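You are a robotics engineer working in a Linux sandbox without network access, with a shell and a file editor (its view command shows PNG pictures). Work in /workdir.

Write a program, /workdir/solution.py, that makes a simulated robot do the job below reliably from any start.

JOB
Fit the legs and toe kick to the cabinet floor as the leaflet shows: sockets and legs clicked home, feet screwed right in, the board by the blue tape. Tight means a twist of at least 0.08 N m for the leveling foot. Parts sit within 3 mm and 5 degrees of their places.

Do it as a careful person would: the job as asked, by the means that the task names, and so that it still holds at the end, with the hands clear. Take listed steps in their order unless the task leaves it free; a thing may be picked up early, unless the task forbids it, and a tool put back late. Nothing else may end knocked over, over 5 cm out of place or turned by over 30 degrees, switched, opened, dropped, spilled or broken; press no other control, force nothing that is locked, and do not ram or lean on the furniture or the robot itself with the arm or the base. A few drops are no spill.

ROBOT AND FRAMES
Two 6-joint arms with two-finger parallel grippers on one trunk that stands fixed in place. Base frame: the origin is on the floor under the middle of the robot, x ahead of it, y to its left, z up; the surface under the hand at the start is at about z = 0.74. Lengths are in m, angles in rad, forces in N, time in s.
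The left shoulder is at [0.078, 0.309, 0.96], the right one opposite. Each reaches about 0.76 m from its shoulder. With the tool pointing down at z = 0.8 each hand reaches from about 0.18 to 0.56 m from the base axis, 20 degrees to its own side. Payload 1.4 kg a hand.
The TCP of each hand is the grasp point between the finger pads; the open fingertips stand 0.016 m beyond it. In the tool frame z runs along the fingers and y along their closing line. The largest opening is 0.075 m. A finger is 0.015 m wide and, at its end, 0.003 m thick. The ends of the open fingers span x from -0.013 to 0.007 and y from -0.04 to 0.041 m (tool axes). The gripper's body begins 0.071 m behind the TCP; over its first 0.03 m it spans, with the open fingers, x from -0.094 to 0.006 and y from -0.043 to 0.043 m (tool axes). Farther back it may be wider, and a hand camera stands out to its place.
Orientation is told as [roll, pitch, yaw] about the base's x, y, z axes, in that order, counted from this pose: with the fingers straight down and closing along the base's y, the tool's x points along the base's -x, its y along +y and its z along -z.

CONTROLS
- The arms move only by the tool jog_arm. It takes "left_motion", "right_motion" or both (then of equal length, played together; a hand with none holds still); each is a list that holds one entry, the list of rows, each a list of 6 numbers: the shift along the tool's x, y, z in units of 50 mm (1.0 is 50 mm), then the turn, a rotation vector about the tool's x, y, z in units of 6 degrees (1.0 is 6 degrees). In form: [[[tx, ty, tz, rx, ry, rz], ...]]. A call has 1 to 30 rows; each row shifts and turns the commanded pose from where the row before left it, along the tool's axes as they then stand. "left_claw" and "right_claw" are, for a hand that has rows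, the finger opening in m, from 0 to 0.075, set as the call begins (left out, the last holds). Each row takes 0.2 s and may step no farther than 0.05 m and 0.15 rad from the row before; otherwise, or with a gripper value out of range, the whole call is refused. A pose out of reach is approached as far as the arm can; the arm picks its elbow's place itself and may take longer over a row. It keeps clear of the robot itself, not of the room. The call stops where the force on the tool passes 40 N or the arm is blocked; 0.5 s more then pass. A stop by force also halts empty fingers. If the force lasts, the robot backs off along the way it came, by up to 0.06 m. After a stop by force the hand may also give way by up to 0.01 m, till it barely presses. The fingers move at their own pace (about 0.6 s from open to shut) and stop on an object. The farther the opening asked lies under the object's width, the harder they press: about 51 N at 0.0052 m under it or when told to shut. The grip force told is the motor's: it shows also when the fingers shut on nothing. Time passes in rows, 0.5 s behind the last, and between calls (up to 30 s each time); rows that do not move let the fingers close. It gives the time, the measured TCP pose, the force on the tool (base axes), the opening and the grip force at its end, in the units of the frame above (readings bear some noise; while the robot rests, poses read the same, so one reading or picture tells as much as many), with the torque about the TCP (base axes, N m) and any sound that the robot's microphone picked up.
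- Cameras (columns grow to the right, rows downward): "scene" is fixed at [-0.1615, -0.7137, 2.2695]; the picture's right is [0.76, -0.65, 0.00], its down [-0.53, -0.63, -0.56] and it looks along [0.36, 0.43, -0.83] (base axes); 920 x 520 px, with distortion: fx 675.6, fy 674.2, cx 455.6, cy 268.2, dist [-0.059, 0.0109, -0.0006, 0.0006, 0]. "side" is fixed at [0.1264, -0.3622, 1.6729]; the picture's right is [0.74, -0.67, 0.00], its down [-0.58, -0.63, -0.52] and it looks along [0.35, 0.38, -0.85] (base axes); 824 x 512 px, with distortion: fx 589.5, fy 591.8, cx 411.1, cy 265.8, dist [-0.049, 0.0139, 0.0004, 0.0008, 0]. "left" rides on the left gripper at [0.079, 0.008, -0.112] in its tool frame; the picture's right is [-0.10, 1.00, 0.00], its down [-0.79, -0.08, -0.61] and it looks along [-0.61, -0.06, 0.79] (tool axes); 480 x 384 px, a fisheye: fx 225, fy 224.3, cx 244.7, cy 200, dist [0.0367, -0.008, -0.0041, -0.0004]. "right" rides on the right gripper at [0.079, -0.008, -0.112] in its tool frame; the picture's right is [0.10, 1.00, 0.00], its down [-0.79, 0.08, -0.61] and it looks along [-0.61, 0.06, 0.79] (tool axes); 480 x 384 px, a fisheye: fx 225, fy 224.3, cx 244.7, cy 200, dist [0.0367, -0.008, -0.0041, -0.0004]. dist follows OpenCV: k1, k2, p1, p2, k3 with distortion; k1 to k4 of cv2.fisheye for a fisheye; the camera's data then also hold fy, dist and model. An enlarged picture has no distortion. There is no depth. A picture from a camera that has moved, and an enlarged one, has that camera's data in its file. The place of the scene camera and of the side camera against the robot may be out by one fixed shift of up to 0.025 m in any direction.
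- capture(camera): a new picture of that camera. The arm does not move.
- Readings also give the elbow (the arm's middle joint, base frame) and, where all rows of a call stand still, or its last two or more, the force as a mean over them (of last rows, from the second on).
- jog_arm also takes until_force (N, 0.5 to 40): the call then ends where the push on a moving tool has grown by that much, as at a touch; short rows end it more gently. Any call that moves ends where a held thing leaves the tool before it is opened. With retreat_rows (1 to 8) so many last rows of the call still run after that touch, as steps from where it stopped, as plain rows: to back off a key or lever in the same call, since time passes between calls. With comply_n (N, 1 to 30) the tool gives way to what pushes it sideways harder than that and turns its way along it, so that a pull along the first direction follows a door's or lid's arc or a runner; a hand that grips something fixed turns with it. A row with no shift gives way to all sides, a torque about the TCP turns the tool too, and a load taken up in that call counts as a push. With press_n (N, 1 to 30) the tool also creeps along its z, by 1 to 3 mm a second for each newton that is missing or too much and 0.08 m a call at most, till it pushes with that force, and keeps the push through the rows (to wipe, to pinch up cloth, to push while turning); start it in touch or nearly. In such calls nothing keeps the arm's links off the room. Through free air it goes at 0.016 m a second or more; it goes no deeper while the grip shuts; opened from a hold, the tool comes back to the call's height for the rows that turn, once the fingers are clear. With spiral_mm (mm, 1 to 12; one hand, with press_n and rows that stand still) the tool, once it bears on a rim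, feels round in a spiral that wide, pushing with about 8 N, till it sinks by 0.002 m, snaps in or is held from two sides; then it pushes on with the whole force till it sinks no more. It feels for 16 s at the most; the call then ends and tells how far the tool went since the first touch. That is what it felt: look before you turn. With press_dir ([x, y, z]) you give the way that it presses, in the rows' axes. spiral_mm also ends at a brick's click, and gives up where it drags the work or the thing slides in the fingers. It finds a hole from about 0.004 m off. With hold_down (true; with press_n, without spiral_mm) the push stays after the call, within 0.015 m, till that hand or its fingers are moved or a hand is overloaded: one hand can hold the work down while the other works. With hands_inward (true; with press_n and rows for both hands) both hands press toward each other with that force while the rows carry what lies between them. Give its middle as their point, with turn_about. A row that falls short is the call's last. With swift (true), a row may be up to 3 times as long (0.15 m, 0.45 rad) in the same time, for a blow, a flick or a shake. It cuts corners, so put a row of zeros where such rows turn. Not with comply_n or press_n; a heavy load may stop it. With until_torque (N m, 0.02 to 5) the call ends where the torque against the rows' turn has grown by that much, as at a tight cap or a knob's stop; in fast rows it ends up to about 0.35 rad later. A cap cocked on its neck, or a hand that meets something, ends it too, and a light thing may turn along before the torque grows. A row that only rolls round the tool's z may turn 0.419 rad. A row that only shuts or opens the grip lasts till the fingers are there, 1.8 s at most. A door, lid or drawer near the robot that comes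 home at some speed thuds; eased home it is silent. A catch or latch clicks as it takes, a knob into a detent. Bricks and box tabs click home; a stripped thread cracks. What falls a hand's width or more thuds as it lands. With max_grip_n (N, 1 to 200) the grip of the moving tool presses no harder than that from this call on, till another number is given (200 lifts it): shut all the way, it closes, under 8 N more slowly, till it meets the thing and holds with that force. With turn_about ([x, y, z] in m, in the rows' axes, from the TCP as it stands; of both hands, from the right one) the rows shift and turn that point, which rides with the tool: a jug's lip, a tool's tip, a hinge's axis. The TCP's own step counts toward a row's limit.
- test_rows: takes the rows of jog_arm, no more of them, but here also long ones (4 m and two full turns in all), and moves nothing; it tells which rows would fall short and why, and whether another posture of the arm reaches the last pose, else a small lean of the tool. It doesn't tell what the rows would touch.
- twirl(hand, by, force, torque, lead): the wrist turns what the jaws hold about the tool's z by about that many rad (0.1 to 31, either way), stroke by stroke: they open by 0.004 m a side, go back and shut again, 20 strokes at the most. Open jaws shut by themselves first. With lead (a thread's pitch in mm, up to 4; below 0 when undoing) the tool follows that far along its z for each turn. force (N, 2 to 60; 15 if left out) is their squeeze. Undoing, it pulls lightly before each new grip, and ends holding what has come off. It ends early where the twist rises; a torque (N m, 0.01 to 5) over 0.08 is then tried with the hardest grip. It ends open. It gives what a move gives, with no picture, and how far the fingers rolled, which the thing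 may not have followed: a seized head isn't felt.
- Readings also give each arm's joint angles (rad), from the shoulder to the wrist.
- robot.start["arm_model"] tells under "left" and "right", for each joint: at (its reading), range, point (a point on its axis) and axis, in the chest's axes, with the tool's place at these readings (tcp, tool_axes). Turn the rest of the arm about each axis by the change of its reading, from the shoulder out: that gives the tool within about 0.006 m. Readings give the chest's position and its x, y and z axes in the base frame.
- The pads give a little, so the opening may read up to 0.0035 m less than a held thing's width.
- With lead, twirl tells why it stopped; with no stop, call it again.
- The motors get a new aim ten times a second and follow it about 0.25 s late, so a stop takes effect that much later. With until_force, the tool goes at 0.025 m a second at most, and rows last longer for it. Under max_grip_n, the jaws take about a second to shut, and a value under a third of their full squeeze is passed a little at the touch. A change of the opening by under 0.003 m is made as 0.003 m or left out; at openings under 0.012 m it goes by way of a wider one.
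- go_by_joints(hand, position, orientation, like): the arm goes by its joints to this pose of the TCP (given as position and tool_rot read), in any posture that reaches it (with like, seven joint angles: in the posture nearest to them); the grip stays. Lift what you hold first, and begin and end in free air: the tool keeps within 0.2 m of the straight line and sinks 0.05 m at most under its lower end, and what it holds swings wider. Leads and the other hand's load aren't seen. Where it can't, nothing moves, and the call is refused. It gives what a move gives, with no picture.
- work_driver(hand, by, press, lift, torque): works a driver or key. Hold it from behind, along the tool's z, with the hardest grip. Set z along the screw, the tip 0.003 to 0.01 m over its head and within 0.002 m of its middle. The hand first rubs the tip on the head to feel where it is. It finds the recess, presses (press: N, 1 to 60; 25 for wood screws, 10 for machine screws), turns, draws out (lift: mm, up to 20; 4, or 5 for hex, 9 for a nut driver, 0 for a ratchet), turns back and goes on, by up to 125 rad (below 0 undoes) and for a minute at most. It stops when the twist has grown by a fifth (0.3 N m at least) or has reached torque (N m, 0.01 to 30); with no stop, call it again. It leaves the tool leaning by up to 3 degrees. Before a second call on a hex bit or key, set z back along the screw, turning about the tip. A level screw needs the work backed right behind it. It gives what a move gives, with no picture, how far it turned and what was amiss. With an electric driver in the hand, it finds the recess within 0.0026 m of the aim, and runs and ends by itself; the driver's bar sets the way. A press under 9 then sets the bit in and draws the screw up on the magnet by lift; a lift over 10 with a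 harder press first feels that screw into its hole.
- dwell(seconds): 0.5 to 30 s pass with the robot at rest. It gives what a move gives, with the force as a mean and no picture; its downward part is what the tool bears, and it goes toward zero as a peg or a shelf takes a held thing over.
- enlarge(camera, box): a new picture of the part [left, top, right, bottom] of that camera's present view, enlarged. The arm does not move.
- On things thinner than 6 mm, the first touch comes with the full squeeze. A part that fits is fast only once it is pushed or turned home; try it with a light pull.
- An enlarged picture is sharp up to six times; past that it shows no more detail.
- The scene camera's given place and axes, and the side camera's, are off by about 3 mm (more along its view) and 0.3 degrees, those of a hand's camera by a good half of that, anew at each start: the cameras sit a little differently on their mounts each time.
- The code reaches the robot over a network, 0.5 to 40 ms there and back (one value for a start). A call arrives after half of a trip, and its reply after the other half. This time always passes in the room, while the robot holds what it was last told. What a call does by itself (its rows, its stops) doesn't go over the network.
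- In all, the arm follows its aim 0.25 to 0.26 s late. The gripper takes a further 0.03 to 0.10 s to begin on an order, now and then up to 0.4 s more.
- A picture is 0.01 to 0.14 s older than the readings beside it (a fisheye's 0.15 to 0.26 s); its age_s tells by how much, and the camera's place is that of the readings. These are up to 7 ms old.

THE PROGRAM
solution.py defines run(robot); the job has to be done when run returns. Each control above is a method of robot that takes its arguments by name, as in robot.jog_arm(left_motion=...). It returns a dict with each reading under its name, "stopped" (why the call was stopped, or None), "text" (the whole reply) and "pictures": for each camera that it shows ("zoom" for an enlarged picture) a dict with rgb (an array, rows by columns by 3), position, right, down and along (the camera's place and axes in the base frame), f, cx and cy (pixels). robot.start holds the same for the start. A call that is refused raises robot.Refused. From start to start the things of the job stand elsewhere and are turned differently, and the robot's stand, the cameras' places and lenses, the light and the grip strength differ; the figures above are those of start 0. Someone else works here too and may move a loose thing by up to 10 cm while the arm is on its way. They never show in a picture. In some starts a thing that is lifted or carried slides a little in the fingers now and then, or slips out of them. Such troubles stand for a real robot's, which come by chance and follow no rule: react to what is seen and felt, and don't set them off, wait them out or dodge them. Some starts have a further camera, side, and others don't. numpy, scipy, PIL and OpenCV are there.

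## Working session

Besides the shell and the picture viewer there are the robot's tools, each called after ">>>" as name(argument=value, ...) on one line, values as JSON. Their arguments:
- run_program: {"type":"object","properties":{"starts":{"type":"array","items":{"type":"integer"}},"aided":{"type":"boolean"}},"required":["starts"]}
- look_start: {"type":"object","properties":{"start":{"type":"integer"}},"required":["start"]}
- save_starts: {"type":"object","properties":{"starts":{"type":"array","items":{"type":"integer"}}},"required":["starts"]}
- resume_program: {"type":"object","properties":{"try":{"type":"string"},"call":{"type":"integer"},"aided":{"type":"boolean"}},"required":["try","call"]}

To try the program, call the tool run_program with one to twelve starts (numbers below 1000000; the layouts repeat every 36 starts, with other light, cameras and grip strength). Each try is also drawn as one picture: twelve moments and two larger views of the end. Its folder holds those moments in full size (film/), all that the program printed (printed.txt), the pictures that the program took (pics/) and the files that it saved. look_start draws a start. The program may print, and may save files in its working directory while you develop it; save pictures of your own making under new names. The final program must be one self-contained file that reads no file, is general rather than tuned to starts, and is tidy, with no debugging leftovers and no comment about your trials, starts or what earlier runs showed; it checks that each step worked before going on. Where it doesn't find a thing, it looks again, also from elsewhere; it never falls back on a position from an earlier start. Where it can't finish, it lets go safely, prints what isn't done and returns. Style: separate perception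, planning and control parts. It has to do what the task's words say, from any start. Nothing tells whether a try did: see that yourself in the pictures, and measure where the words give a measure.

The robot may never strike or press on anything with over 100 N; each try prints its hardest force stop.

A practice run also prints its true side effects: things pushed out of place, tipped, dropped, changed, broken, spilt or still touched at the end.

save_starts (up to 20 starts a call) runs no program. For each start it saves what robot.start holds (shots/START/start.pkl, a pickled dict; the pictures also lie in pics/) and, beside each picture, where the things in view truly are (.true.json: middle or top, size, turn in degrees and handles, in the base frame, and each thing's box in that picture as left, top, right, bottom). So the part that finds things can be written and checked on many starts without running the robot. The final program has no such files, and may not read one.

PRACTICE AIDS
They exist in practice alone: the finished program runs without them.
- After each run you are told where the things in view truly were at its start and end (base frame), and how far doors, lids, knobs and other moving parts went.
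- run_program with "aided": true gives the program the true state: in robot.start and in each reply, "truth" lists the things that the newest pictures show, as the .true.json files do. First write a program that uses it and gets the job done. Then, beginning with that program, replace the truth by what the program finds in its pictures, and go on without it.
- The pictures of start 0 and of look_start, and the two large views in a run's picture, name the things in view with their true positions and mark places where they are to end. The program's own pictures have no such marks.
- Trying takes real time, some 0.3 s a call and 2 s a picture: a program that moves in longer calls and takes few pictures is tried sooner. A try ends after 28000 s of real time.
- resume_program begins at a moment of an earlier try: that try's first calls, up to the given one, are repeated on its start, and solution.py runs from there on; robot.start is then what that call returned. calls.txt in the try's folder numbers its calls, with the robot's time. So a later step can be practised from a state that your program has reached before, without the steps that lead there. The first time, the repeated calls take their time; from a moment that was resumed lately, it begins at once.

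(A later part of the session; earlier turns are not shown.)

```bash
cd /workdir && cat src/d_act.py src/e_job.py
```

```text
# ======================================================================================
# Control
# ======================================================================================

JOINT_STIFFNESS = 400.0  # N m per radian


class Arm:
    """Moves one arm and reads its senses. aim is the pose that its motors were last told."""

    def __init__(self, robot, side):
        self.robot, self.side, self.linkage = robot, side, Linkage(side)
        self.load, self.clicks = None, 0
        self.note(robot.start)
        self.aim, self.lag, self.idle_force = self.read_pose, np.zeros(6), self.force
        picture = robot.capture(camera=side)["pictures"][side]
        self.mount = inverse(self.read_pose) @ picture_pose(picture)
        self.lens = View(picture, self.linkage, self.mount, self.width)

    def note(self, reply):
        def reading(name):
            return reply.get(f"{self.side}_{name}")

        self.read_pose = shift(*reading("position"))
        self.read_pose[:3, :3] = Rotation.from_euler("xyz", reading("tool_rot")).as_matrix() @ FINGERS_DOWN[:3, :3]
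        self.force = np.array(reading("mean force") or reading("force"))
        self.width, self.joints = reading("width"), self.linkage.backward(self.read_pose)
        self.clicks += "snap" in str(reply.get("heard"))

    @property
    def pose(self):
        return self.linkage.true_pose(self.joints)

    def play(self, poses, claw=None, rest=2, **options):
        """Send the motors' aim through these poses, a row each. Returns why it stopped early, if it did."""
        corners = [self.aim, *poses]
        poses = [pose for start, end in zip(corners, corners[1:]) for pose in between(start, end, 45 * MM, 0.145)] or [self.aim]
        poses += poses[-1:] * rest
        if claw is not None:
            options[f"{self.side}_claw"] = float(np.clip(claw, 0, WIDEST))
        for first in range(0, len(poses), 30):
            chunk = np.array(poses[first:first + 30])
            steps = inverse(np.concatenate([self.aim[None], chunk[:-1]])) @ chunk
            rows = np.c_[place_of(steps) / (50 * MM), rotation_vector(steps) / (6 * DEG)].round(6)
            reply = self.robot.jog_arm(**{f"{self.side}_motion": [rows.tolist()]}, **options)
            self.note(reply)
            self.aim = self.read_pose if reply["stopped"] else chunk[-1]
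            if reply["stopped"]:
                return reply["stopped"]
        return None

    def glide(self, aim, step=12 * MM, **options):
        """Take the motors' aim straight to a new one."""
        return self.play(between(self.aim, aim, step, 5 * step), **options)

    def reading_at(self, pose):
        return self.linkage.forward(self.linkage.read_joints(pose))

    def steer(self, pose, **options):
        """Move by as much as the tool is off the pose, whatever lies between the motors' aim and their reading."""
        return self.glide(moved(self.aim, twist_between(self.read_pose, self.reading_at(pose))), **options)

    def tare(self):
        """Take note of the force and of the motors' lag while the tool touches nothing."""
        self.lag, self.idle_force = twist_between(self.read_pose, self.aim), self.force

    def press(self, force, point, down=-UP):
        """Raise the push on a point that the hand bears on, step by step, to that force or until something clicks."""
        clicks = self.clicks
        for _ in range(14):
            felt = self.force - self.idle_force
            lacking, sideways = force + felt @ down, felt - (felt @ down) * down
            if lacking < 1.5 or self.clicks > clicks:
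                return
            push = min(lacking + 1, 9.0) * down + 0.6 * np.clip(np.linalg.norm(sideways) - 4, 0, 8) * unit(sideways)
            jacobian = self.linkage.jacobian(self.joints)
            give = jacobian @ jacobian.T @ np.r_[push, np.cross(point - place_of(self.pose), push)] / JOINT_STIFFNESS
            if self.glide(moved(self.aim, give), step=2.5 * MM):
                return

    def relax(self):
        """Take the push off whatever the hand bears on."""
        for _ in range(2):
            self.glide(moved(self.read_pose, self.lag), step=4 * MM, rest=0)

    def feel_for_hole(self, down):
        """Search in a spiral for the hole on whose rim the held part bears."""
        self.play([], press_n=12, spiral_mm=5, press_dir=(self.pose[:3, :3].T @ down).tolist())
        self.aim = self.read_pose

    def grip(self, force=200):
        self.play([], claw=0.0, rest=4, max_grip_n=force)

    def holds(self, width):
        return -4.5 * MM < self.width - width < 3 * MM

    def body(self):
        """The arm as things that may stand in the other camera's way."""
        links = link_balls(self.linkage, self.joints)[0]
        return [Thing(HAND, self.pose)] + [Thing(LINK, shift(*centre)) for centre in links]

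    def travel(self, way, gaps, claw=None):
        """Follow a row of joint angles, slowly where the gaps are small."""
        if np.linalg.norm(place_of(self.aim) - place_of(self.read_pose)) > 6 * MM:
            self.aim = self.read_pose
        poses = self.linkage.forward(way)
        twists = twist_between(poses[:-1], poses[1:])
        lengths = np.maximum(np.linalg.norm(twists[:, :3], axis=1), 0.25 * np.linalg.norm(twists[:, 3:], axis=1))
        rows = np.r_[0, np.cumsum(lengths / np.clip(0.8 * np.minimum(gaps[:-1], gaps[1:]), 8 * MM, 30 * MM))]
        marks = np.linspace(0, rows[-1], 2 + int(rows[-1]))[1:]
        poses = self.linkage.forward(np.stack([np.interp(marks, rows, angles) for angles in way.T], -1))
        stopped = self.play(poses, claw)
        if stopped or np.linalg.norm(place_of(poses[-1]) - place_of(self.read_pose)) > 15 * MM:
            raise Setback(f"the {self.side} arm did not get through ({stopped})")

    def view(self, point=None, radius=0.0):
        """The whole picture of the hand's camera, or an enlarged one round a point."""
        if point is None:
            return View(self.robot.capture(camera=self.side)["pictures"][self.side], self.linkage, self.mount, self.width)
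        local = apply(inverse(self.linkage.camera_pose(self.joints, self.mount)), point)
        half = np.clip(radius * self.lens.focal[0] / np.linalg.norm(local), 30, 150)
        middle = np.clip(self.lens.pixels_of(local), half, self.lens.size - half)
        box = [int(round(side)) for side in (*(middle - half), *(middle + half))]
        return View(self.robot.enlarge(camera=self.side, box=box)["pictures"]["zoom"], self.linkage, self.mount, self.width)


class Scout:
    """Moves the arms through free air and keeps the world model true with their cameras."""

    # Spots to look at, in the panel's frame, and the kinds of part that are laid out there.
    PART_SPOTS = [((-0.33, -0.04), (SOCKET, LEG)), ((-0.33, 0.18), (SOCKET, LEG)), ((0.35, -0.04), (FOOT, CLIP)), ((0.35, 0.18), (FOOT, CLIP))]
    # Looks that show an arm's errors: place along the panel, distance, and bearing, slant and roll in degrees.
    TRIAL_LOOKS = [(0.05, 0.42, 0, 30, 0), (0.1, 0.33, 35, 25, -35), (0.1, 0.33, -35, 25, 35), (0.12, 0.3, 0, 55, 0),
                   (0.1, 0.3, 20, 10, 70), (0.1, 0.3, -20, 10, -70), (0.14, 0.26, 0, 15, 0), (0.24, 0.3, 0, 35, 0)]

    def __init__(self, world, arms, planner):
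        self.world, self.arms, self.planner = world, arms, planner

    def park(self, arm):
        if np.abs(arm.joints - PARKED).max() > 0.1:
            arm.travel(*self.planner.route(arm, PARKED, arm.width))

    def go(self, arm, joints, claw=None, alone=True):
        """Bring an arm to these joint angles; the other one first gets out of the way."""
        if self.world.panel:
            self.world.move_panel(level(self.world.panel.pose, PANEL_Z))
        for other in self.arms:
            if alone and other is not arm and not other.load:
                self.park(other)
        arm.travel(*self.planner.route(arm, joints, max(arm.width, claw or 0)), claw)

    def look_at(self, point, distance, arms=None, alone=True, **wishes):
        """Bring the best placed free hand's camera to bear on a point; returns the arm and its view, or None twice."""
        choices = [(*self.planner.viewpoint(arm, point, distance, alone=alone, **wishes), arm) for arm in arms or self.arms if not arm.load]
        _, joints, arm = min(choices, key=lambda choice: choice[0])
        if joints is None:
            return None, None
        self.go(arm, joints, WIDEST, alone)
        return arm, arm.view()

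    def post_watcher(self, arm, point, distance, slant):
        """Have the other hand's camera look along the panel at a point where this arm works; returns that other arm."""
        watcher = next(other for other in self.arms if other is not arm)
        outward = point - watcher.linkage.base
        along = self.world.panel.pose[:3, 0] * np.sign(self.world.panel.pose[:3, 0] @ (arm.linkage.base - watcher.linkage.base))
        hiders = arm.body() + [thing for thing in self.world.things() if thing.shape in (BOARD, LEAFLET, FOOT)]
        bearing = np.clip(wrap(np.arctan2(along[1], along[0]) - np.arctan2(outward[1], outward[0])), -60 * DEG, 60 * DEG)
        if not self.look_at(point, distance, [watcher], False, bearing=bearing, slant=slant, hiders=hiders)[1]:
            raise Setback(f"the {watcher.side} hand finds no place from which to watch")
        return watcher

    def on_panel(self, x, y, z=0.0):
        return apply(self.world.panel.pose, np.array([x, y, z]))

    # ---------------------------------------------------------------- the panel

    def find_panel(self):
        """Look over the table until the panel shows; returns the view and the sighting."""
        for slant, spot, arm in itertools.product((25, 40), [(0.42, 0.15), (0.42, -0.05), (0.42, 0.35)], self.arms):
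            view = None if arm.load else self.look_at(np.r_[spot, PANEL_Z], 0.5, [arm], slant=slant * DEG)[1]
            if view:
                sightings = [locate(view, PANEL, guess, camera_doubt(view, place_of(guess), 15, 3) + doubt(8, 1.5))
                             for guess in guess_panel(view)]
                best = max(sightings, key=lambda sighting: sighting.match * sighting.in_view)
                if best.good(0.6 if self.world.fitted else 0.7, 0.45):
                    return view, best
        raise Setback("the cabinet floor is not to be seen")

    def learn_arms(self):
        """Find the panel, and learn from looks at it where each hand truly is."""
        looks = [self.find_panel()]
        panel = self.world.panel = Thing(PANEL, calibrate(looks[0][1].pose, looks))
        self.guard_leaflet(panel.pose @ shift(0, 0.16, 0))
        for arm in sorted(self.arms, key=lambda arm: arm.linkage is not looks[0][0].linkage):
            side = np.sign(apply(inverse(panel.pose), arm.linkage.base)[0])
            for along, distance, *angles in self.TRIAL_LOOKS:
                wishes = dict(zip(("bearing", "slant", "roll"), np.array(angles) * DEG))
                view = self.look_at(self.on_panel(side * along, 0), distance, [arm], **wishes)[1]
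                if view:
                    known = sum(seen.linkage is arm.linkage for seen, _ in looks)
                    unsure = camera_doubt(view, place_of(panel.pose), *((18, 4), (12, 2.5), (7, 1.5))[min(known, 2)])
                    sighting = locate(view, PANEL, panel.pose, unsure)
                    if sighting.good(0.7, 0.3):
                        looks.append((view, sighting))
                        panel.pose = calibrate(panel.pose, looks)
            if sum(view.linkage is arm.linkage for view, _ in looks) < 3:
                raise Setback(f"the {arm.side} hand has too poor a view of the cabinet floor")

    def in_the_way(self, arm, without=()):
        """The things that may hide something from an arm's camera."""
        for other in self.arms:
            if other.load:
                other.load.thing.pose = other.pose @ other.load.seat
        things = self.world.things() + [other.load.thing for other in self.arms if other.load]
        things += [part for other in self.arms if other is not arm for part in other.body()]
        return [thing for thing in things if thing not in without and thing.shape not in (PANEL, RACK, LEAFLET)]

    def sight_panel(self, arm, view):
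        """Set the panel, with all that is fitted to it, where this view shows it."""
        guess, others = self.world.panel.pose, self.in_the_way(arm)
        for slide in (3, 14):
            unsure = camera_doubt(view, place_of(guess), 4, 0.8) + doubt((slide, slide, 0.1), (0.1, 0.1, slide / 4))
            sighting = locate(view, PANEL, guess, unsure, others)
            if sighting.good(0.62, 0.08):
                self.world.move_panel(sighting.pose)
                return sighting
        raise Setback("the cabinet floor is not where it was")

    # ---------------------------------------------------------------- the board and the leaflet

    def guard_leaflet(self, board_pose):
        """Keep the hands out of all the room behind the board in which the leaflet may stand."""
        self.world.fixtures = [thing for thing in self.world.fixtures if thing.shape is not LEAFLET] + [
            Thing(LEAFLET, level(board_pose, TABLE_Z) @ shift(x, 0.045, 0) @ LEAFLET_LEAN) for x in (-0.1, 0.1)]

    def find_board(self):
        """Look for the board behind the panel."""
        self.world.loose = [thing for thing in self.world.loose if thing.shape is not BOARD]
        for distance, slant in ((0.42, 35), (0.5, 50), (0.35, 20)):
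            arm, view = self.look_at(self.on_panel(0, 0.2), distance, slant=slant * DEG)
            if view:
                frame, others = level(self.world.panel.pose, TABLE_Z), self.in_the_way(arm)
                for x, y in itertools.product((0, -0.08, 0.08), (0.2, 0.16, 0.25, 0.3)):
                    guess = frame @ shift(x, y, 0)
                    unsure = camera_doubt(view, place_of(guess), 3, 0.6) + doubt((25, 18, 0.5), (0.5, 0.2, 5), frame)
                    sighting = locate(view, BOARD, guess, unsure, others)
                    if sighting.good(0.62, 0.35):
                        self.world.loose.append(Thing(BOARD, sighting.pose))
                        return self.world.loose[-1]
        raise Setback("the board is not to be seen")

    def find_leaflet(self, board):
        frame = level(board.pose, TABLE_Z)
        self.guard_leaflet(frame)
        view = self.look_at(apply(frame, np.array([0, 0.14, 0.15])), 0.55, slant=65 * DEG)[1]
        if view:
            unsure = doubt((18, 15, 2), (1.5, 0.4, 4), frame)
            best = max((locate(view, LEAFLET, frame @ shift(x, 0.06, 0) @ LEAFLET_LEAN, unsure, [board]) for x in np.arange(-0.1, 0.11, 0.04)),
                       key=lambda sighting: sighting.match * sighting.in_view ** 0.3)
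            if best.good(0.55, 0.25):
                self.world.fixtures = [thing for thing in self.world.fixtures if thing.shape is not LEAFLET] + [Thing(LEAFLET, best.pose)]

    # ---------------------------------------------------------------- the small parts

    def survey(self):
        """Find everything that is laid out on the table."""
        self.find_leaflet(self.find_board())
        for spot, shapes in self.PART_SPOTS:
            self.look_over(self.on_panel(*spot), shapes)
        rack = find_rack(self.world.panel, [thing for thing in self.world.loose if thing.shape is SOCKET])
        if rack is not None:
            self.world.fixtures += [Thing(RACK, rack), Thing(RACK, rack @ shift(RACK_SPAN, 0, 0))]
        self.find_missing()
        self.world.ground = TABLE_Z

    def missing(self):
        held = [arm.load.thing.shape for arm in self.arms if arm.load]
        return [shape for shape in (SOCKET, LEG, FOOT, CLIP) if self.world.missing(shape) > held.count(shape)]

    def find_missing(self, near=None, rounds=2):
        """Look for parts that are not accounted for: first near a spot, then everywhere, and again from other sides."""
        spots = [self.on_panel(x, y) for (x, y), _ in self.PART_SPOTS] + [self.on_panel(x, y) for x in (-0.12, 0.12) for y in (-0.04, 0.18)]
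        if near is not None:
            spots = [np.r_[near[:2], PANEL_Z]] + sorted(spots, key=lambda spot: np.linalg.norm(spot - near))
        ground, self.world.ground = self.world.ground, max(self.world.ground, TABLE_Z + 0.06)
        try:
            for attempt, spot in itertools.product(range(rounds), spots):
                if self.missing():
                    self.look_over(spot, self.missing(), bearing=self.planner.random.uniform(-0.8, 0.8) * (attempt > 0),
                                   slant=(22 + 15 * (attempt % 2)) * DEG)
        finally:
            self.world.ground = ground

    def look_over(self, spot, shapes, **wishes):
        """Enlarge each blot of the right colour round a spot, and note the parts that are found."""
        arm, view = self.look_at(spot, 0.36, **wishes)
        for group in ((SOCKET, LEG), (FOOT,), (CLIP,)) if view else ():
            tried = []
            while len(tried) < 12 and set(group) & set(shapes) & set(self.missing()):
                others = self.in_the_way(arm)
                known = others + [thing for thing in self.world.fixtures if thing.shape is LEAFLET]
                seeds = [seed for seed in blobs(view, group[0], spot, 0.25, known)
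                         if self.on_table(seed) and all(np.linalg.norm(seed - old) > 18 * MM for old in tried)]
                if not seeds:
                    break
                tried.append(seeds[0])
                support = self.world.support(seeds[0])
                seed = view.on_plane(view.project(seeds[0]), support + 22 * MM)
                zoom = arm.view(seed, 0.085)
                thing = identify(zoom, group, seed, support, others)
                if thing and thing.shape in self.missing() and all(np.linalg.norm(thing.middle - other.middle) > 25 * MM for other in others):
                    self.world.loose.append(thing)
                    if not thing.ends_known:
                        tell_ends(zoom, thing, others)

    def on_table(self, point):
        x, y, _ = apply(inverse(self.world.panel.pose), point)
        return -0.56 < x < 0.62 and -0.26 < y < 0.44

    def sight(self, arm, thing, millimetres=4.0):
        """Measure a loose thing anew. If it is gone, strike it off and look for it."""
        others = self.in_the_way(arm, [thing])
        view = arm.view() if thing.shape is BOARD else arm.view(thing.middle, thing.shape.radius + 25 * MM)
        unsure = camera_doubt(view, thing.middle, millimetres, 0.6) + doubt((millimetres, millimetres, 0.5), (0.8, 0.8, millimetres))
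        sighting = locate(view, thing.shape, thing.pose, unsure, others)
        if not sighting.good(0.5, 0.1):
            self.world.loose.remove(thing)
            raise Setback(f"a {thing.shape.name} is not where it was", thing.middle)
        thing.pose = sighting.pose
        if not thing.ends_known:
            tell_ends(view, thing, others)

    def learn_ends(self, leg):
        """Look along a leg until it shows which of its ends is open."""
        axis = leg.pose[:3, 2]
        for aside, slant in itertools.product((0, 25, -25), (50, 35, 65)):
            if not leg.ends_known:
                arm = min(self.arms, key=lambda arm: np.linalg.norm(leg.middle - arm.linkage.base))
                bearing = wrap(2 * (np.arctan2(axis[1], axis[0]) - np.arctan2(*(leg.middle - arm.linkage.base)[1::-1]))) / 2
                if self.look_at(leg.middle, 0.26, [arm], bearing=bearing + aside * DEG, slant=slant * DEG)[1]:
                    self.sight(arm, leg)

    # ---------------------------------------------------------------- the work in hand

    def sight_load(self, arm, view=None, steady=False):
        """Measure how the held part sits between the fingers. A steady one keeps its seat unless the view shows that it has slid."""
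        load = arm.load
        others = self.in_the_way(arm, [load.thing])
        view = view or (arm.view() if load.thing.shape is BOARD else arm.view(load.thing.middle, load.thing.shape.radius + 15 * MM))
        best = None
        for slide in (0.12, 1, 3.5)[not steady:]:
            if best is None or best.match < 0.88:
                unsure = (doubt((2.5 * slide, min(1.5, 3 * slide), 2.5 * slide), np.array([1, 4, 1]) * slide, arm.pose)
                          + doubt(0.1, (0.1, 0.1, 4 * slide), load.thing.pose))
                sighting = locate(view, load.thing.shape, load.thing.pose, unsure, others)
                if best is None or sighting.match > best.match + 0.1:
                    best = sighting
        if not best.good(0.55, 0.08):
            raise Setback(f"the {load.thing.shape.name} in the hand can't be made out")
        load.seat, load.thing.pose = inverse(arm.pose) @ best.pose, best.pose

    def sight_fitted(self, arm, view, thing, lean=1.0, rise=0.3, spin=0.1):
        """Measure a fitted part, which may lean about its hole, stand high or be turned by so many degrees and millimetres."""
        unsure = pivot_doubt((thing.middle - place_of(self.world.panel.pose)) * UP, (1, 1, rise), (lean, lean, spin)) + doubt(0.5, 0.05)
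        sighting = locate(view, thing.shape, thing.pose, unsure, self.in_the_way(arm, [thing]))
        if sighting.good(0.5, 0.05):
            thing.pose = sighting.pose
        return sighting.good(0.5, 0.05)

    def gauge(self, arm, hole):
        """Measure the held part and what is to take it; returns the part's home as the same camera sees it."""
        shape = arm.load.thing.shape
        panel = self.sight_panel(arm, arm.view())
        home = self.world.home(shape, hole)
        top, bottom = apply(arm.load.thing.pose, 2 * shape.middle[2] * UP), apply(home, (DEPTH[shape] - 20 * MM) * UP)
        zoom = arm.view((top + bottom) / 2, np.linalg.norm(top - bottom) / 2 + 35 * MM)
        self.sight_load(arm, zoom, steady=True)
        if shape is SOCKET:
            closer = refine(zoom, PANEL, panel.pose, panel.pose, 4 * panel.covariance, self.in_the_way(arm))
            if closer.good(0.6, 0):
                self.world.move_panel(closer.pose)
            return self.world.home(shape, hole)
        receiver = self.world.fitted[RECEIVER[shape], hole]
        receiver.pose = self.world.home(receiver.shape, hole)
        self.sight_fitted(arm, zoom, receiver)
        return spun_like(receiver.pose @ shift(0, 0, HOME_HEIGHT[shape] - HOME_HEIGHT[receiver.shape]), home)

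    def clip_turn(self, watcher, hole):
        """The clockwise angle that takes a fitted clip to its home; None if its channel is hidden."""
        self.sight_panel(watcher, watcher.view())
        clip, home = self.world.fitted[CLIP, hole], self.world.home(CLIP, hole)
        zoom = watcher.view(apply(home, CLIP.middle), 75 * MM)
        pose = find_channel(zoom, home, self.in_the_way(watcher, [clip]))
        if pose is None:
            return None
        clip.pose = pose
        self.sight_fitted(watcher, zoom, clip, lean=0.3, spin=4)
        return yaw_of(inverse(home) @ clip.pose)

    def gauge_board(self, arm, watcher):
        """Measure the held board with the other hand's camera and then with the holding hand's own."""
        load = arm.load
        self.sight_panel(arm, arm.view())
        local = inverse(self.world.panel.pose) @ arm.pose @ load.seat
        unsure, seen = doubt((8, 4, 5), (2, 2.5, 1), self.world.panel.pose), False
        for eye in (watcher, arm):
            view = eye.view(self.on_panel(0, 0.06, 0.03), 0.27) if eye is watcher else eye.view()
            self.sight_panel(eye, view)
            load.seat = inverse(arm.pose) @ self.world.panel.pose @ local
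            sighting = locate(view, BOARD, self.world.panel.pose @ local, unsure, self.in_the_way(eye, [load.thing]))
            if sighting.good(0.5, 0.05):
                local, unsure, seen = inverse(self.world.panel.pose) @ sighting.pose, 4 * sighting.covariance + doubt(0.4, 0.1), True
        load.thing.pose = self.world.panel.pose @ local
        load.seat = inverse(arm.pose) @ load.thing.pose
        if not seen:
            raise Setback("the board in the hand can't be made out")
        return self.world.home(BOARD, None)
```

```bash
cd /workdir && cat src/f_fit.py src/g_job.py
```

```text
class Fitter:
    """The hands' skills. Each checks its result and raises Setback if that is amiss."""

    def __init__(self, world, planner, scout):
        self.world, self.planner, self.scout = world, planner, scout

    # ---------------------------------------------------------------- taking and leaving

    def over(self, arm, tool, thing):
        """The tool's pose, raised until the fingertips clear the top of the thing."""
        top = apply(thing.pose, thing.shape.corners)[:, 2].max()
        return self.planner.above(arm, tool, max(HOVER, top + 28 * MM - tool[2, 3]))

    def close_in(self, arm, thing, grasp, opening, measure):
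        """Bring the open fingers round a thing, measuring it anew on the way."""
        planned = thing.middle
        self.scout.go(arm, arm.linkage.read_joints(self.over(arm, thing.pose @ grasp, thing)), opening)
        for _ in range(6):
            measure()
            goal = thing.pose @ grasp
            if np.linalg.norm(thing.middle - planned) > 25 * MM or arm.linkage.slack(arm.linkage.read_joints(goal)) < -0.05:
                raise Setback(f"the {thing.shape.name} is not where the hand can take it")
            miss = place_of(goal) - place_of(arm.pose)
            if np.linalg.norm(miss) < 1.8 * MM:
                break
            if miss[2] < -10 * MM and np.linalg.norm(miss[:2]) > 3 * MM:
                arm.steer(shift(0, 0, -miss[2]) @ goal, rest=0)
            if arm.steer(goal, step=6 * MM, until_force=10) and arm.pose[2, 3] - goal[2, 3] > 4 * MM:
                raise Setback(f"something is in the fingers' way to the {thing.shape.name}")
        arm.tare()

    def take(self, move):
        arm, thing = move.arm, move.thing
        opening = self.planner.roomy_costs(arm, (thing.pose @ move.grasp)[None], move.width, HOVER, [thing])[1][0]
        self.close_in(arm, thing, move.grasp, opening, lambda: self.scout.sight(arm, thing))
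        arm.grip()
        self.world.loose.remove(thing)
        arm.load = Load(thing, inverse(arm.pose) @ thing.pose, move.width)
        arm.load.seat[1, 3] -= apply(arm.load.seat, thing.shape.middle)[1]
        if not arm.holds(move.width):
            self.let_go(arm, opening)
            raise Setback(f"the fingers missed the {thing.shape.name}", thing.middle)
        arm.steer(self.planner.above(arm, arm.pose, HOVER), step=8 * MM)
        self.check_hold(arm)
        self.scout.sight_load(arm)
        aside = np.clip(apply(arm.load.seat, thing.shape.middle)[1], -2 * MM, 2 * MM)
        arm.linkage.errors[12] -= aside / 2
        arm.load.seat[1, 3] -= aside / 2

    @staticmethod
    def check_hold(arm):
        if not arm.holds(arm.load.width):
            raise Setback(f"the {arm.load.thing.shape.name} slipped out of the hand")

    def let_go(self, arm, opening):
        """Open the fingers and lift them clear of what they held."""
        thing = arm.load.thing
        arm.relax()
        thing.pose, arm.load = arm.pose @ arm.load.seat, None
        arm.play([], claw=opening, rest=4)
        arm.steer(self.over(arm, arm.pose, thing), step=8 * MM)

    def carry(self, arm, goal, rise):
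        """Bring the load over its goal; returns the goal as spun for the arm, and the opening to let go with."""
        goal, opening = self.planner.spin_for(arm, goal, rise)
        self.scout.go(arm, arm.linkage.read_joints(shift(0, 0, rise) @ goal @ inverse(arm.load.seat)))
        self.check_hold(arm)
        return goal, opening

    def set_down(self, arm, goal):
        """Stand or lay the load on the panel."""
        thing = arm.load.thing
        goal, opening = self.carry(arm, goal, 22 * MM)
        seen_level = inverse(self.world.panel.pose)
        goal = self.scout.sight_panel(arm, arm.view()).pose @ seen_level @ goal
        self.scout.sight_load(arm)
        goal = spun_like(goal, thing.pose) if thing.shape.round else goal
        arm.steer(shift(0, 0, 8 * MM) @ goal @ inverse(arm.load.seat), step=6 * MM)
        arm.tare()
        arm.steer(shift(0, 0, -2.5 * MM) @ goal @ inverse(arm.load.seat), step=1.5 * MM, until_force=3.5)
        self.let_go(arm, opening)
        self.world.loose.append(thing)
        self.scout.sight(arm, thing)

    def back_off(self, arm):
        """Lift a hand out from among the parts."""
        if self.planner.clearance(arm, arm.joints[None], arm.width, load=arm.load)[0] < 15 * MM:
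            arm.aim = arm.read_pose
            if not arm.load and 5 * MM < arm.width < 60 * MM:
                arm.play([], claw=arm.width + 12 * MM, rest=4)
            arm.steer(self.planner.above(arm, arm.pose, 45 * MM), step=6 * MM, until_force=20)

    def put_aside(self, arm):
        """Set the load down wherever the hand can."""
        self.set_down(arm, self.planner.resting_place(arm))

    def rake(self, thing, arm, tool, draw):
        """Hook a part that is too far to grasp with the shut fingertips, and draw it nearer."""
        hook = inverse(thing.pose) @ tool
        self.scout.go(arm, arm.linkage.read_joints(self.planner.above(arm, tool, 25 * MM)), 0.0)
        for height in (14 * MM, 9 * MM):
            self.scout.sight(arm, thing)
            arm.steer(self.planner.above(arm, thing.pose @ hook, height), step=6 * MM, until_force=8)
        arm.tare()
        arm.steer(shift(0, 0, -4 * MM) @ thing.pose @ hook, step=1.5 * MM, until_force=3)
        arm.steer(shift(*draw) @ arm.pose, step=5 * MM, until_force=15)
        arm.steer(self.planner.above(arm, arm.pose, 40 * MM), step=6 * MM)
        self.world.loose.remove(thing)
        self.scout.find_missing(thing.middle + draw)

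    # ---------------------------------------------------------------- putting parts in

    def line_up(self, arm, gauge):
        """Steer the load to just over the mouth of its place, as the gauge shows it; returns its home.

        Each correction also goes down, so that the joints' friction has the same sense as on the way in.
        """
        load, shape = arm.load, arm.load.thing.shape
        tips = TIPS.get(shape, np.zeros((1, 3)))
        for count in range(12):
            self.check_hold(arm)
            home = gauge()
            home = spun_like(home, load.thing.pose) if shape.round else home
            misses = apply(inverse(home) @ load.thing.pose, tips)
            gap, aside = misses[:, 2].min() - DEPTH[shape], np.linalg.norm(misses[:, :2], axis=1).max()
            askew = np.linalg.norm(rotation_vector(load.thing.pose @ inverse(home)))
            if gap < 6 * MM and aside < (0.6 + 0.12 * count) * MM and askew < (1.4 + 0.1 * count) * DEG:
                break
            if askew > 5 * DEG and np.isinf(self.planner.pose_costs(arm, (home @ inverse(load.seat))[None], load.width, 0.0)[0]):
                raise Setback(f"the {shape.name} has shifted in the hand")
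            wanted = home @ shift(0, 0, DEPTH[shape] + (max(0.45 * gap, 2.5 * MM) if gap > 3.5 * MM else 10 * MM))
            if askew < 0.7 * DEG and shape is not BOARD:
                wanted[:3, :3] = load.thing.pose[:3, :3]
            arm.steer(wanted @ inverse(load.seat), step=4 * MM, until_force=8)
        return home

    def height(self, arm, gauge):
        """How far the load stands over its home, at its highest tip."""
        self.check_hold(arm)
        return apply(inverse(gauge()) @ arm.load.thing.pose, TIPS.get(arm.load.thing.shape, np.zeros((1, 3))))[:, 2].max()

    def slide_in(self, arm, gauge, rest, force):
        """One try at sliding the load down to its rest height and pressing it there; returns its height then."""
        load, depth = arm.load, DEPTH[arm.load.thing.shape]
        home = self.line_up(arm, gauge)
        down = -home[:3, 2]
        arm.tare()
        arm.steer(shift(*((place_of(home) - place_of(load.thing.pose)) @ down - rest + 2 * MM) * down) @ arm.pose, step=2.5 * MM, until_force=7)
        height = self.height(arm, gauge)
        if height > depth - 4 * MM:
            arm.feel_for_hole(down)
            height = self.height(arm, gauge)
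        if height < depth - 4 * MM:
            arm.press(force, place_of(load.thing.pose), down)
            height = self.height(arm, gauge)
        return height

    def draw_out(self, arm, height):
        arm.relax()
        arm.steer(self.planner.above(arm, arm.pose, DEPTH[arm.load.thing.shape] - height + 16 * MM), step=3 * MM, until_force=14)

    def show_leg(self, arm, home, rise):
        """Measure a held leg over the bare panel, for its end is lost against a dark socket."""
        inward = 70 * MM * unit((place_of(self.world.panel.pose) - place_of(home)) * [1, 1, 0])
        goal = self.planner.spin_for(arm, home, rise)[0]
        joints = arm.linkage.read_joints(shift(*inward + rise * UP) @ goal @ inverse(arm.load.seat))
        if arm.linkage.slack(joints) > SLACK / 2:
            self.scout.go(arm, joints)
            self.check_hold(arm)
            self.scout.sight_load(arm)

    def insert(self, arm, hole):
        """Slide the load into its place, and press it home if it is one that clicks."""
        thing, shape = arm.load.thing, arm.load.thing.shape
        rest, clicking, clicks = THREAD_LENGTH if shape is FOOT else 0.0, shape in (SOCKET, LEG), arm.clicks
        for attempt in range(3):
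            if shape is LEG:
                self.show_leg(arm, self.world.home(shape, hole), DEPTH[shape] + 18 * MM)
            _, opening = self.carry(arm, self.world.home(shape, hole), DEPTH[shape] + 18 * MM)
            height = self.slide_in(arm, lambda: self.scout.gauge(arm, hole), rest, 32 + 2.5 * attempt if clicking else 7)
            if height < rest + 3 * MM and (arm.clicks > clicks or not clicking):
                self.let_go(arm, opening)
                thing.pose = self.world.home(shape, hole) @ shift(0, 0, rest)
                self.world.fitted[shape, hole] = thing
                return
            self.draw_out(arm, height)
        raise Setback(f"the {shape.name} would not go into its place")

    # ---------------------------------------------------------------- the board

    def take_board(self, move, pinch):
        """Pinch the board lightly, lift it out of its stand and only then grip it hard."""
        arm, board = move.arm, move.thing
        self.close_in(arm, board, pinch, 60 * MM, lambda: self.scout.sight(arm, board))
        arm.grip(8)
        self.world.loose.remove(board)
        arm.load = Load(board, inverse(move.grasp), move.width)
        arm.steer(self.planner.above(arm, arm.pose, HOVER), step=3 * MM)
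        arm.grip()
        self.check_hold(arm)
        self.scout.sight_load(arm)

    def insert_board(self, arm, lean):
        """Slide the board down into both channels; lean is its pose against its home on the way in."""
        board = arm.load.thing
        self.carry(arm, self.world.home(BOARD, None) @ lean, DEPTH[BOARD] + 14 * MM)
        watcher = self.scout.post_watcher(arm, self.scout.on_panel(0, 0.11, 0.04), 0.5, 55 * DEG)

        def gauge():
            return self.scout.gauge_board(arm, watcher) @ lean

        for _ in range(4):
            height = self.slide_in(arm, gauge, 0.0, 10)
            if height < 2.5 * MM:
                self.let_go(arm, 30 * MM)
                self.world.fitted[BOARD, None] = board
                return
            self.draw_out(arm, height)
        raise Setback("the board would not go into the clips")

    # ---------------------------------------------------------------- screwing

    def foot_height(self, arm, hole):
        """Measure a fitted foot; returns how far it stands over its home."""
        foot = self.world.fitted[FOOT, hole]
        self.scout.sight_panel(arm, arm.view())
        before = foot.pose
        if not self.scout.sight_fitted(arm, arm.view(foot.middle, 55 * MM), foot, lean=1.2, rise=3):
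            raise Setback("the foot to be screwed in can't be made out")
        foot.pose = spun_like(foot.pose, before)
        return apply(inverse(self.world.home(FOOT, hole)), foot.middle)[2] - FOOT.middle[2]

    def stroke(self, arm, foot, steps, push=0.0, lead=0.0):
        """Grip the foot, turn it clockwise by each of the steps, let go and turn the hand back; returns the angle turned."""
        start, axis, middle = arm.aim, foot.pose[:3, 2], foot.middle
        arm.tare()
        arm.grip(28 if push else 16)
        if not arm.holds(50.5 * MM):
            raise Setback("the fingers missed the foot")
        if push:
            arm.press(push, middle, -axis)
        pose, turned = arm.pose, 0.0

        def swing(first, last, offset):
            angles = np.linspace(first, last, 2 + int(abs(last - first) / (8 * DEG)))[1:]
            tools = np.array([moved(pose, np.r_[-lead * angle / (2 * np.pi) * axis, -angle * axis], middle) for angle in angles])
            return list(arm.linkage.forward(arm.linkage.read_joints(tools) + offset))

        offset = arm.linkage.backward(arm.aim) - arm.joints
        for step in steps:
            if arm.play(swing(turned, turned + step, offset), rest=0):
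                raise Setback("the hand was stopped while it turned a foot")
            turned += step
        if push:
            arm.relax()
        arm.play([], claw=opening_for(50.5 * MM), rest=3)
        arm.play(swing(turned, 0, arm.linkage.backward(start) - arm.linkage.read_joints(pose)))
        return turned

    def screw(self, hole):
        """Screw a foot in until it sinks no more and its leg turns along; a clip on that leg is then turned on to its home."""
        foot = self.world.fitted[FOOT, hole]
        foot.pose = self.world.home(FOOT, hole) @ shift(0, 0, THREAD_LENGTH / 2)
        arm, grasp, sweep = self.planner.stroke(foot)
        self.close_in(arm, foot, grasp, opening_for(50.5 * MM), lambda: self.foot_height(arm, hole))
        whole, turned = 2 * np.pi * THREAD_LENGTH / THREAD_PITCH, 0.0
        while self.centre(arm, hole, grasp) > 2.5 * MM or turned < whole + 140 * DEG:
            if turned > 2.5 * whole:
                raise Setback("the foot does not go right in")
            last = turned + sweep > whole
            turned += self.stroke(arm, foot, [sweep], 12.0 * last, THREAD_PITCH * (not last))
        if hole in CLIP_HOLES:
            self.turn_clip(arm, hole, grasp, sweep)
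        arm.steer(self.over(arm, arm.pose, foot), step=8 * MM)

    def turn_clip(self, arm, hole, grasp, sweep):
        """Turn a tight foot on, and its leg and clip with it, until the clip's channel is home."""
        point = apply(self.world.home(CLIP, hole), CLIP_CHANNEL.middle)
        watcher = self.scout.post_watcher(arm, point, 0.38, 50 * DEG)

        def steps():
            room = sweep
            for _ in range(12):
                left = self.scout.clip_turn(watcher, hole)
                left = 45 * DEG if left is None else (left + 4 * DEG) % (2 * np.pi) - 4 * DEG
                step = min(room, max(left - 12 * DEG, 0.75 * left))
                if step < 0.6 * DEG:
                    return
                room -= step
                yield step

        for _ in range(int(4.5 * np.pi / sweep) + 3):
            left = self.scout.clip_turn(watcher, hole)
            if left is not None and abs(left) < 2.5 * DEG:
                return
            self.centre(arm, hole, grasp)
            self.stroke(arm, self.world.fitted[FOOT, hole], steps())
        raise Setback("the clip does not come round to its place")

    def centre(self, arm, hole, grasp):
        """Centre the open fingers on a fitted foot; returns the foot's height over its home."""
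        foot = self.world.fitted[FOOT, hole]
        for _ in range(4):
            height = self.foot_height(arm, hole)
            goal = foot.pose @ grasp
            if np.linalg.norm(place_of(goal) - place_of(arm.pose)) < 1.2 * MM:
                break
            arm.steer(goal, step=4 * MM)
        return height


# ======================================================================================
# The job
# ======================================================================================


class Job:
    TRIES = 6

    def __init__(self, robot):
        self.robot, self.world = robot, World()
        self.arms = [Arm(robot, side) for side in ("left", "right")]
        self.planner = Planner(self.world, self.arms)
        self.scout = Scout(self.world, self.arms, self.planner)
        self.fitter = Fitter(self.world, self.planner, self.scout)

    def far_first(self, holes):
        return sorted(holes, key=lambda hole: -min(np.linalg.norm(place_of(self.world.home(SOCKET, hole)) - arm.linkage.base)
                                                   for arm in self.arms))

    def bring(self, shape, hole, shuffle):
        """Make one move toward having a part of that shape in its place."""
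        things = [thing for thing in self.world.loose if thing.shape is shape]
        for thing in things:
            self.scout.learn_ends(thing)
        things = [thing for thing in things if thing.ends_known]
        if not things:
            raise Setback(f"no {shape.name} is at hand")
        self.world.move_panel(level(self.world.panel.pose, PANEL_Z))
        move = self.planner.next_move(things, self.world.home(shape, hole), shuffle)
        if move is None:
            self.fitter.rake(*self.planner.rake(things))
        else:
            self.fitter.take(move)
            if move.final:
                self.fitter.insert(move.arm, hole)
            else:
                self.fitter.set_down(move.arm, move.goal)

    def fit(self, shape, hole, attempt):
        for _ in range(8):
            if (shape, hole) not in self.world.fitted:
                self.bring(shape, hole, 1.5 * attempt)
        if (shape, hole) not in self.world.fitted:
            raise Setback(f"no {shape.name} could be brought to its place")
        if shape is FOOT and hole not in self.world.tight:
            self.fitter.screw(hole)
            self.world.tight.add(hole)

    def fit_board(self, attempt):
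        board = next((thing for thing in self.world.loose if thing.shape is BOARD), None) or self.scout.find_board()
        self.world.move_panel(level(self.world.panel.pose, PANEL_Z))
        home = self.world.home(BOARD, None)
        move, pinch = self.planner.board_move(board, home)
        self.fitter.take_board(move, pinch)
        self.fitter.insert_board(move.arm, inverse(home) @ move.goal)

    def recover(self, spot=None):
        """Free the hands after a setback, and find again what has gone astray."""
        for arm in self.arms:
            if arm.load and not arm.holds(arm.load.width):
                spot, arm.load = place_of(arm.pose), None
            self.fitter.back_off(arm)
        for arm in self.arms:
            if arm.load:
                self.fitter.put_aside(arm)
        self.scout.find_missing(spot)

    def persist(self, step, *args):
        """Try a step until it works; returns whether it did."""
        setback = None
        for attempt in range(self.TRIES):
            try:
                if setback:
                    self.recover(*setback.args[1:])
                step(*args, attempt)
                return True
            except Setback as error:
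                print(f"Setback: {error.args[0]}.")
                setback = error
        return False

    def prepare(self, attempt):
        self.scout.learn_arms()
        self.scout.survey()

    def work(self):
        for shape in (SOCKET, CLIP, LEG, FOOT):
            for hole in self.far_first(PLACES[shape]):
                if not self.persist(self.fit, shape, hole):
                    return
        self.persist(self.fit_board)
```

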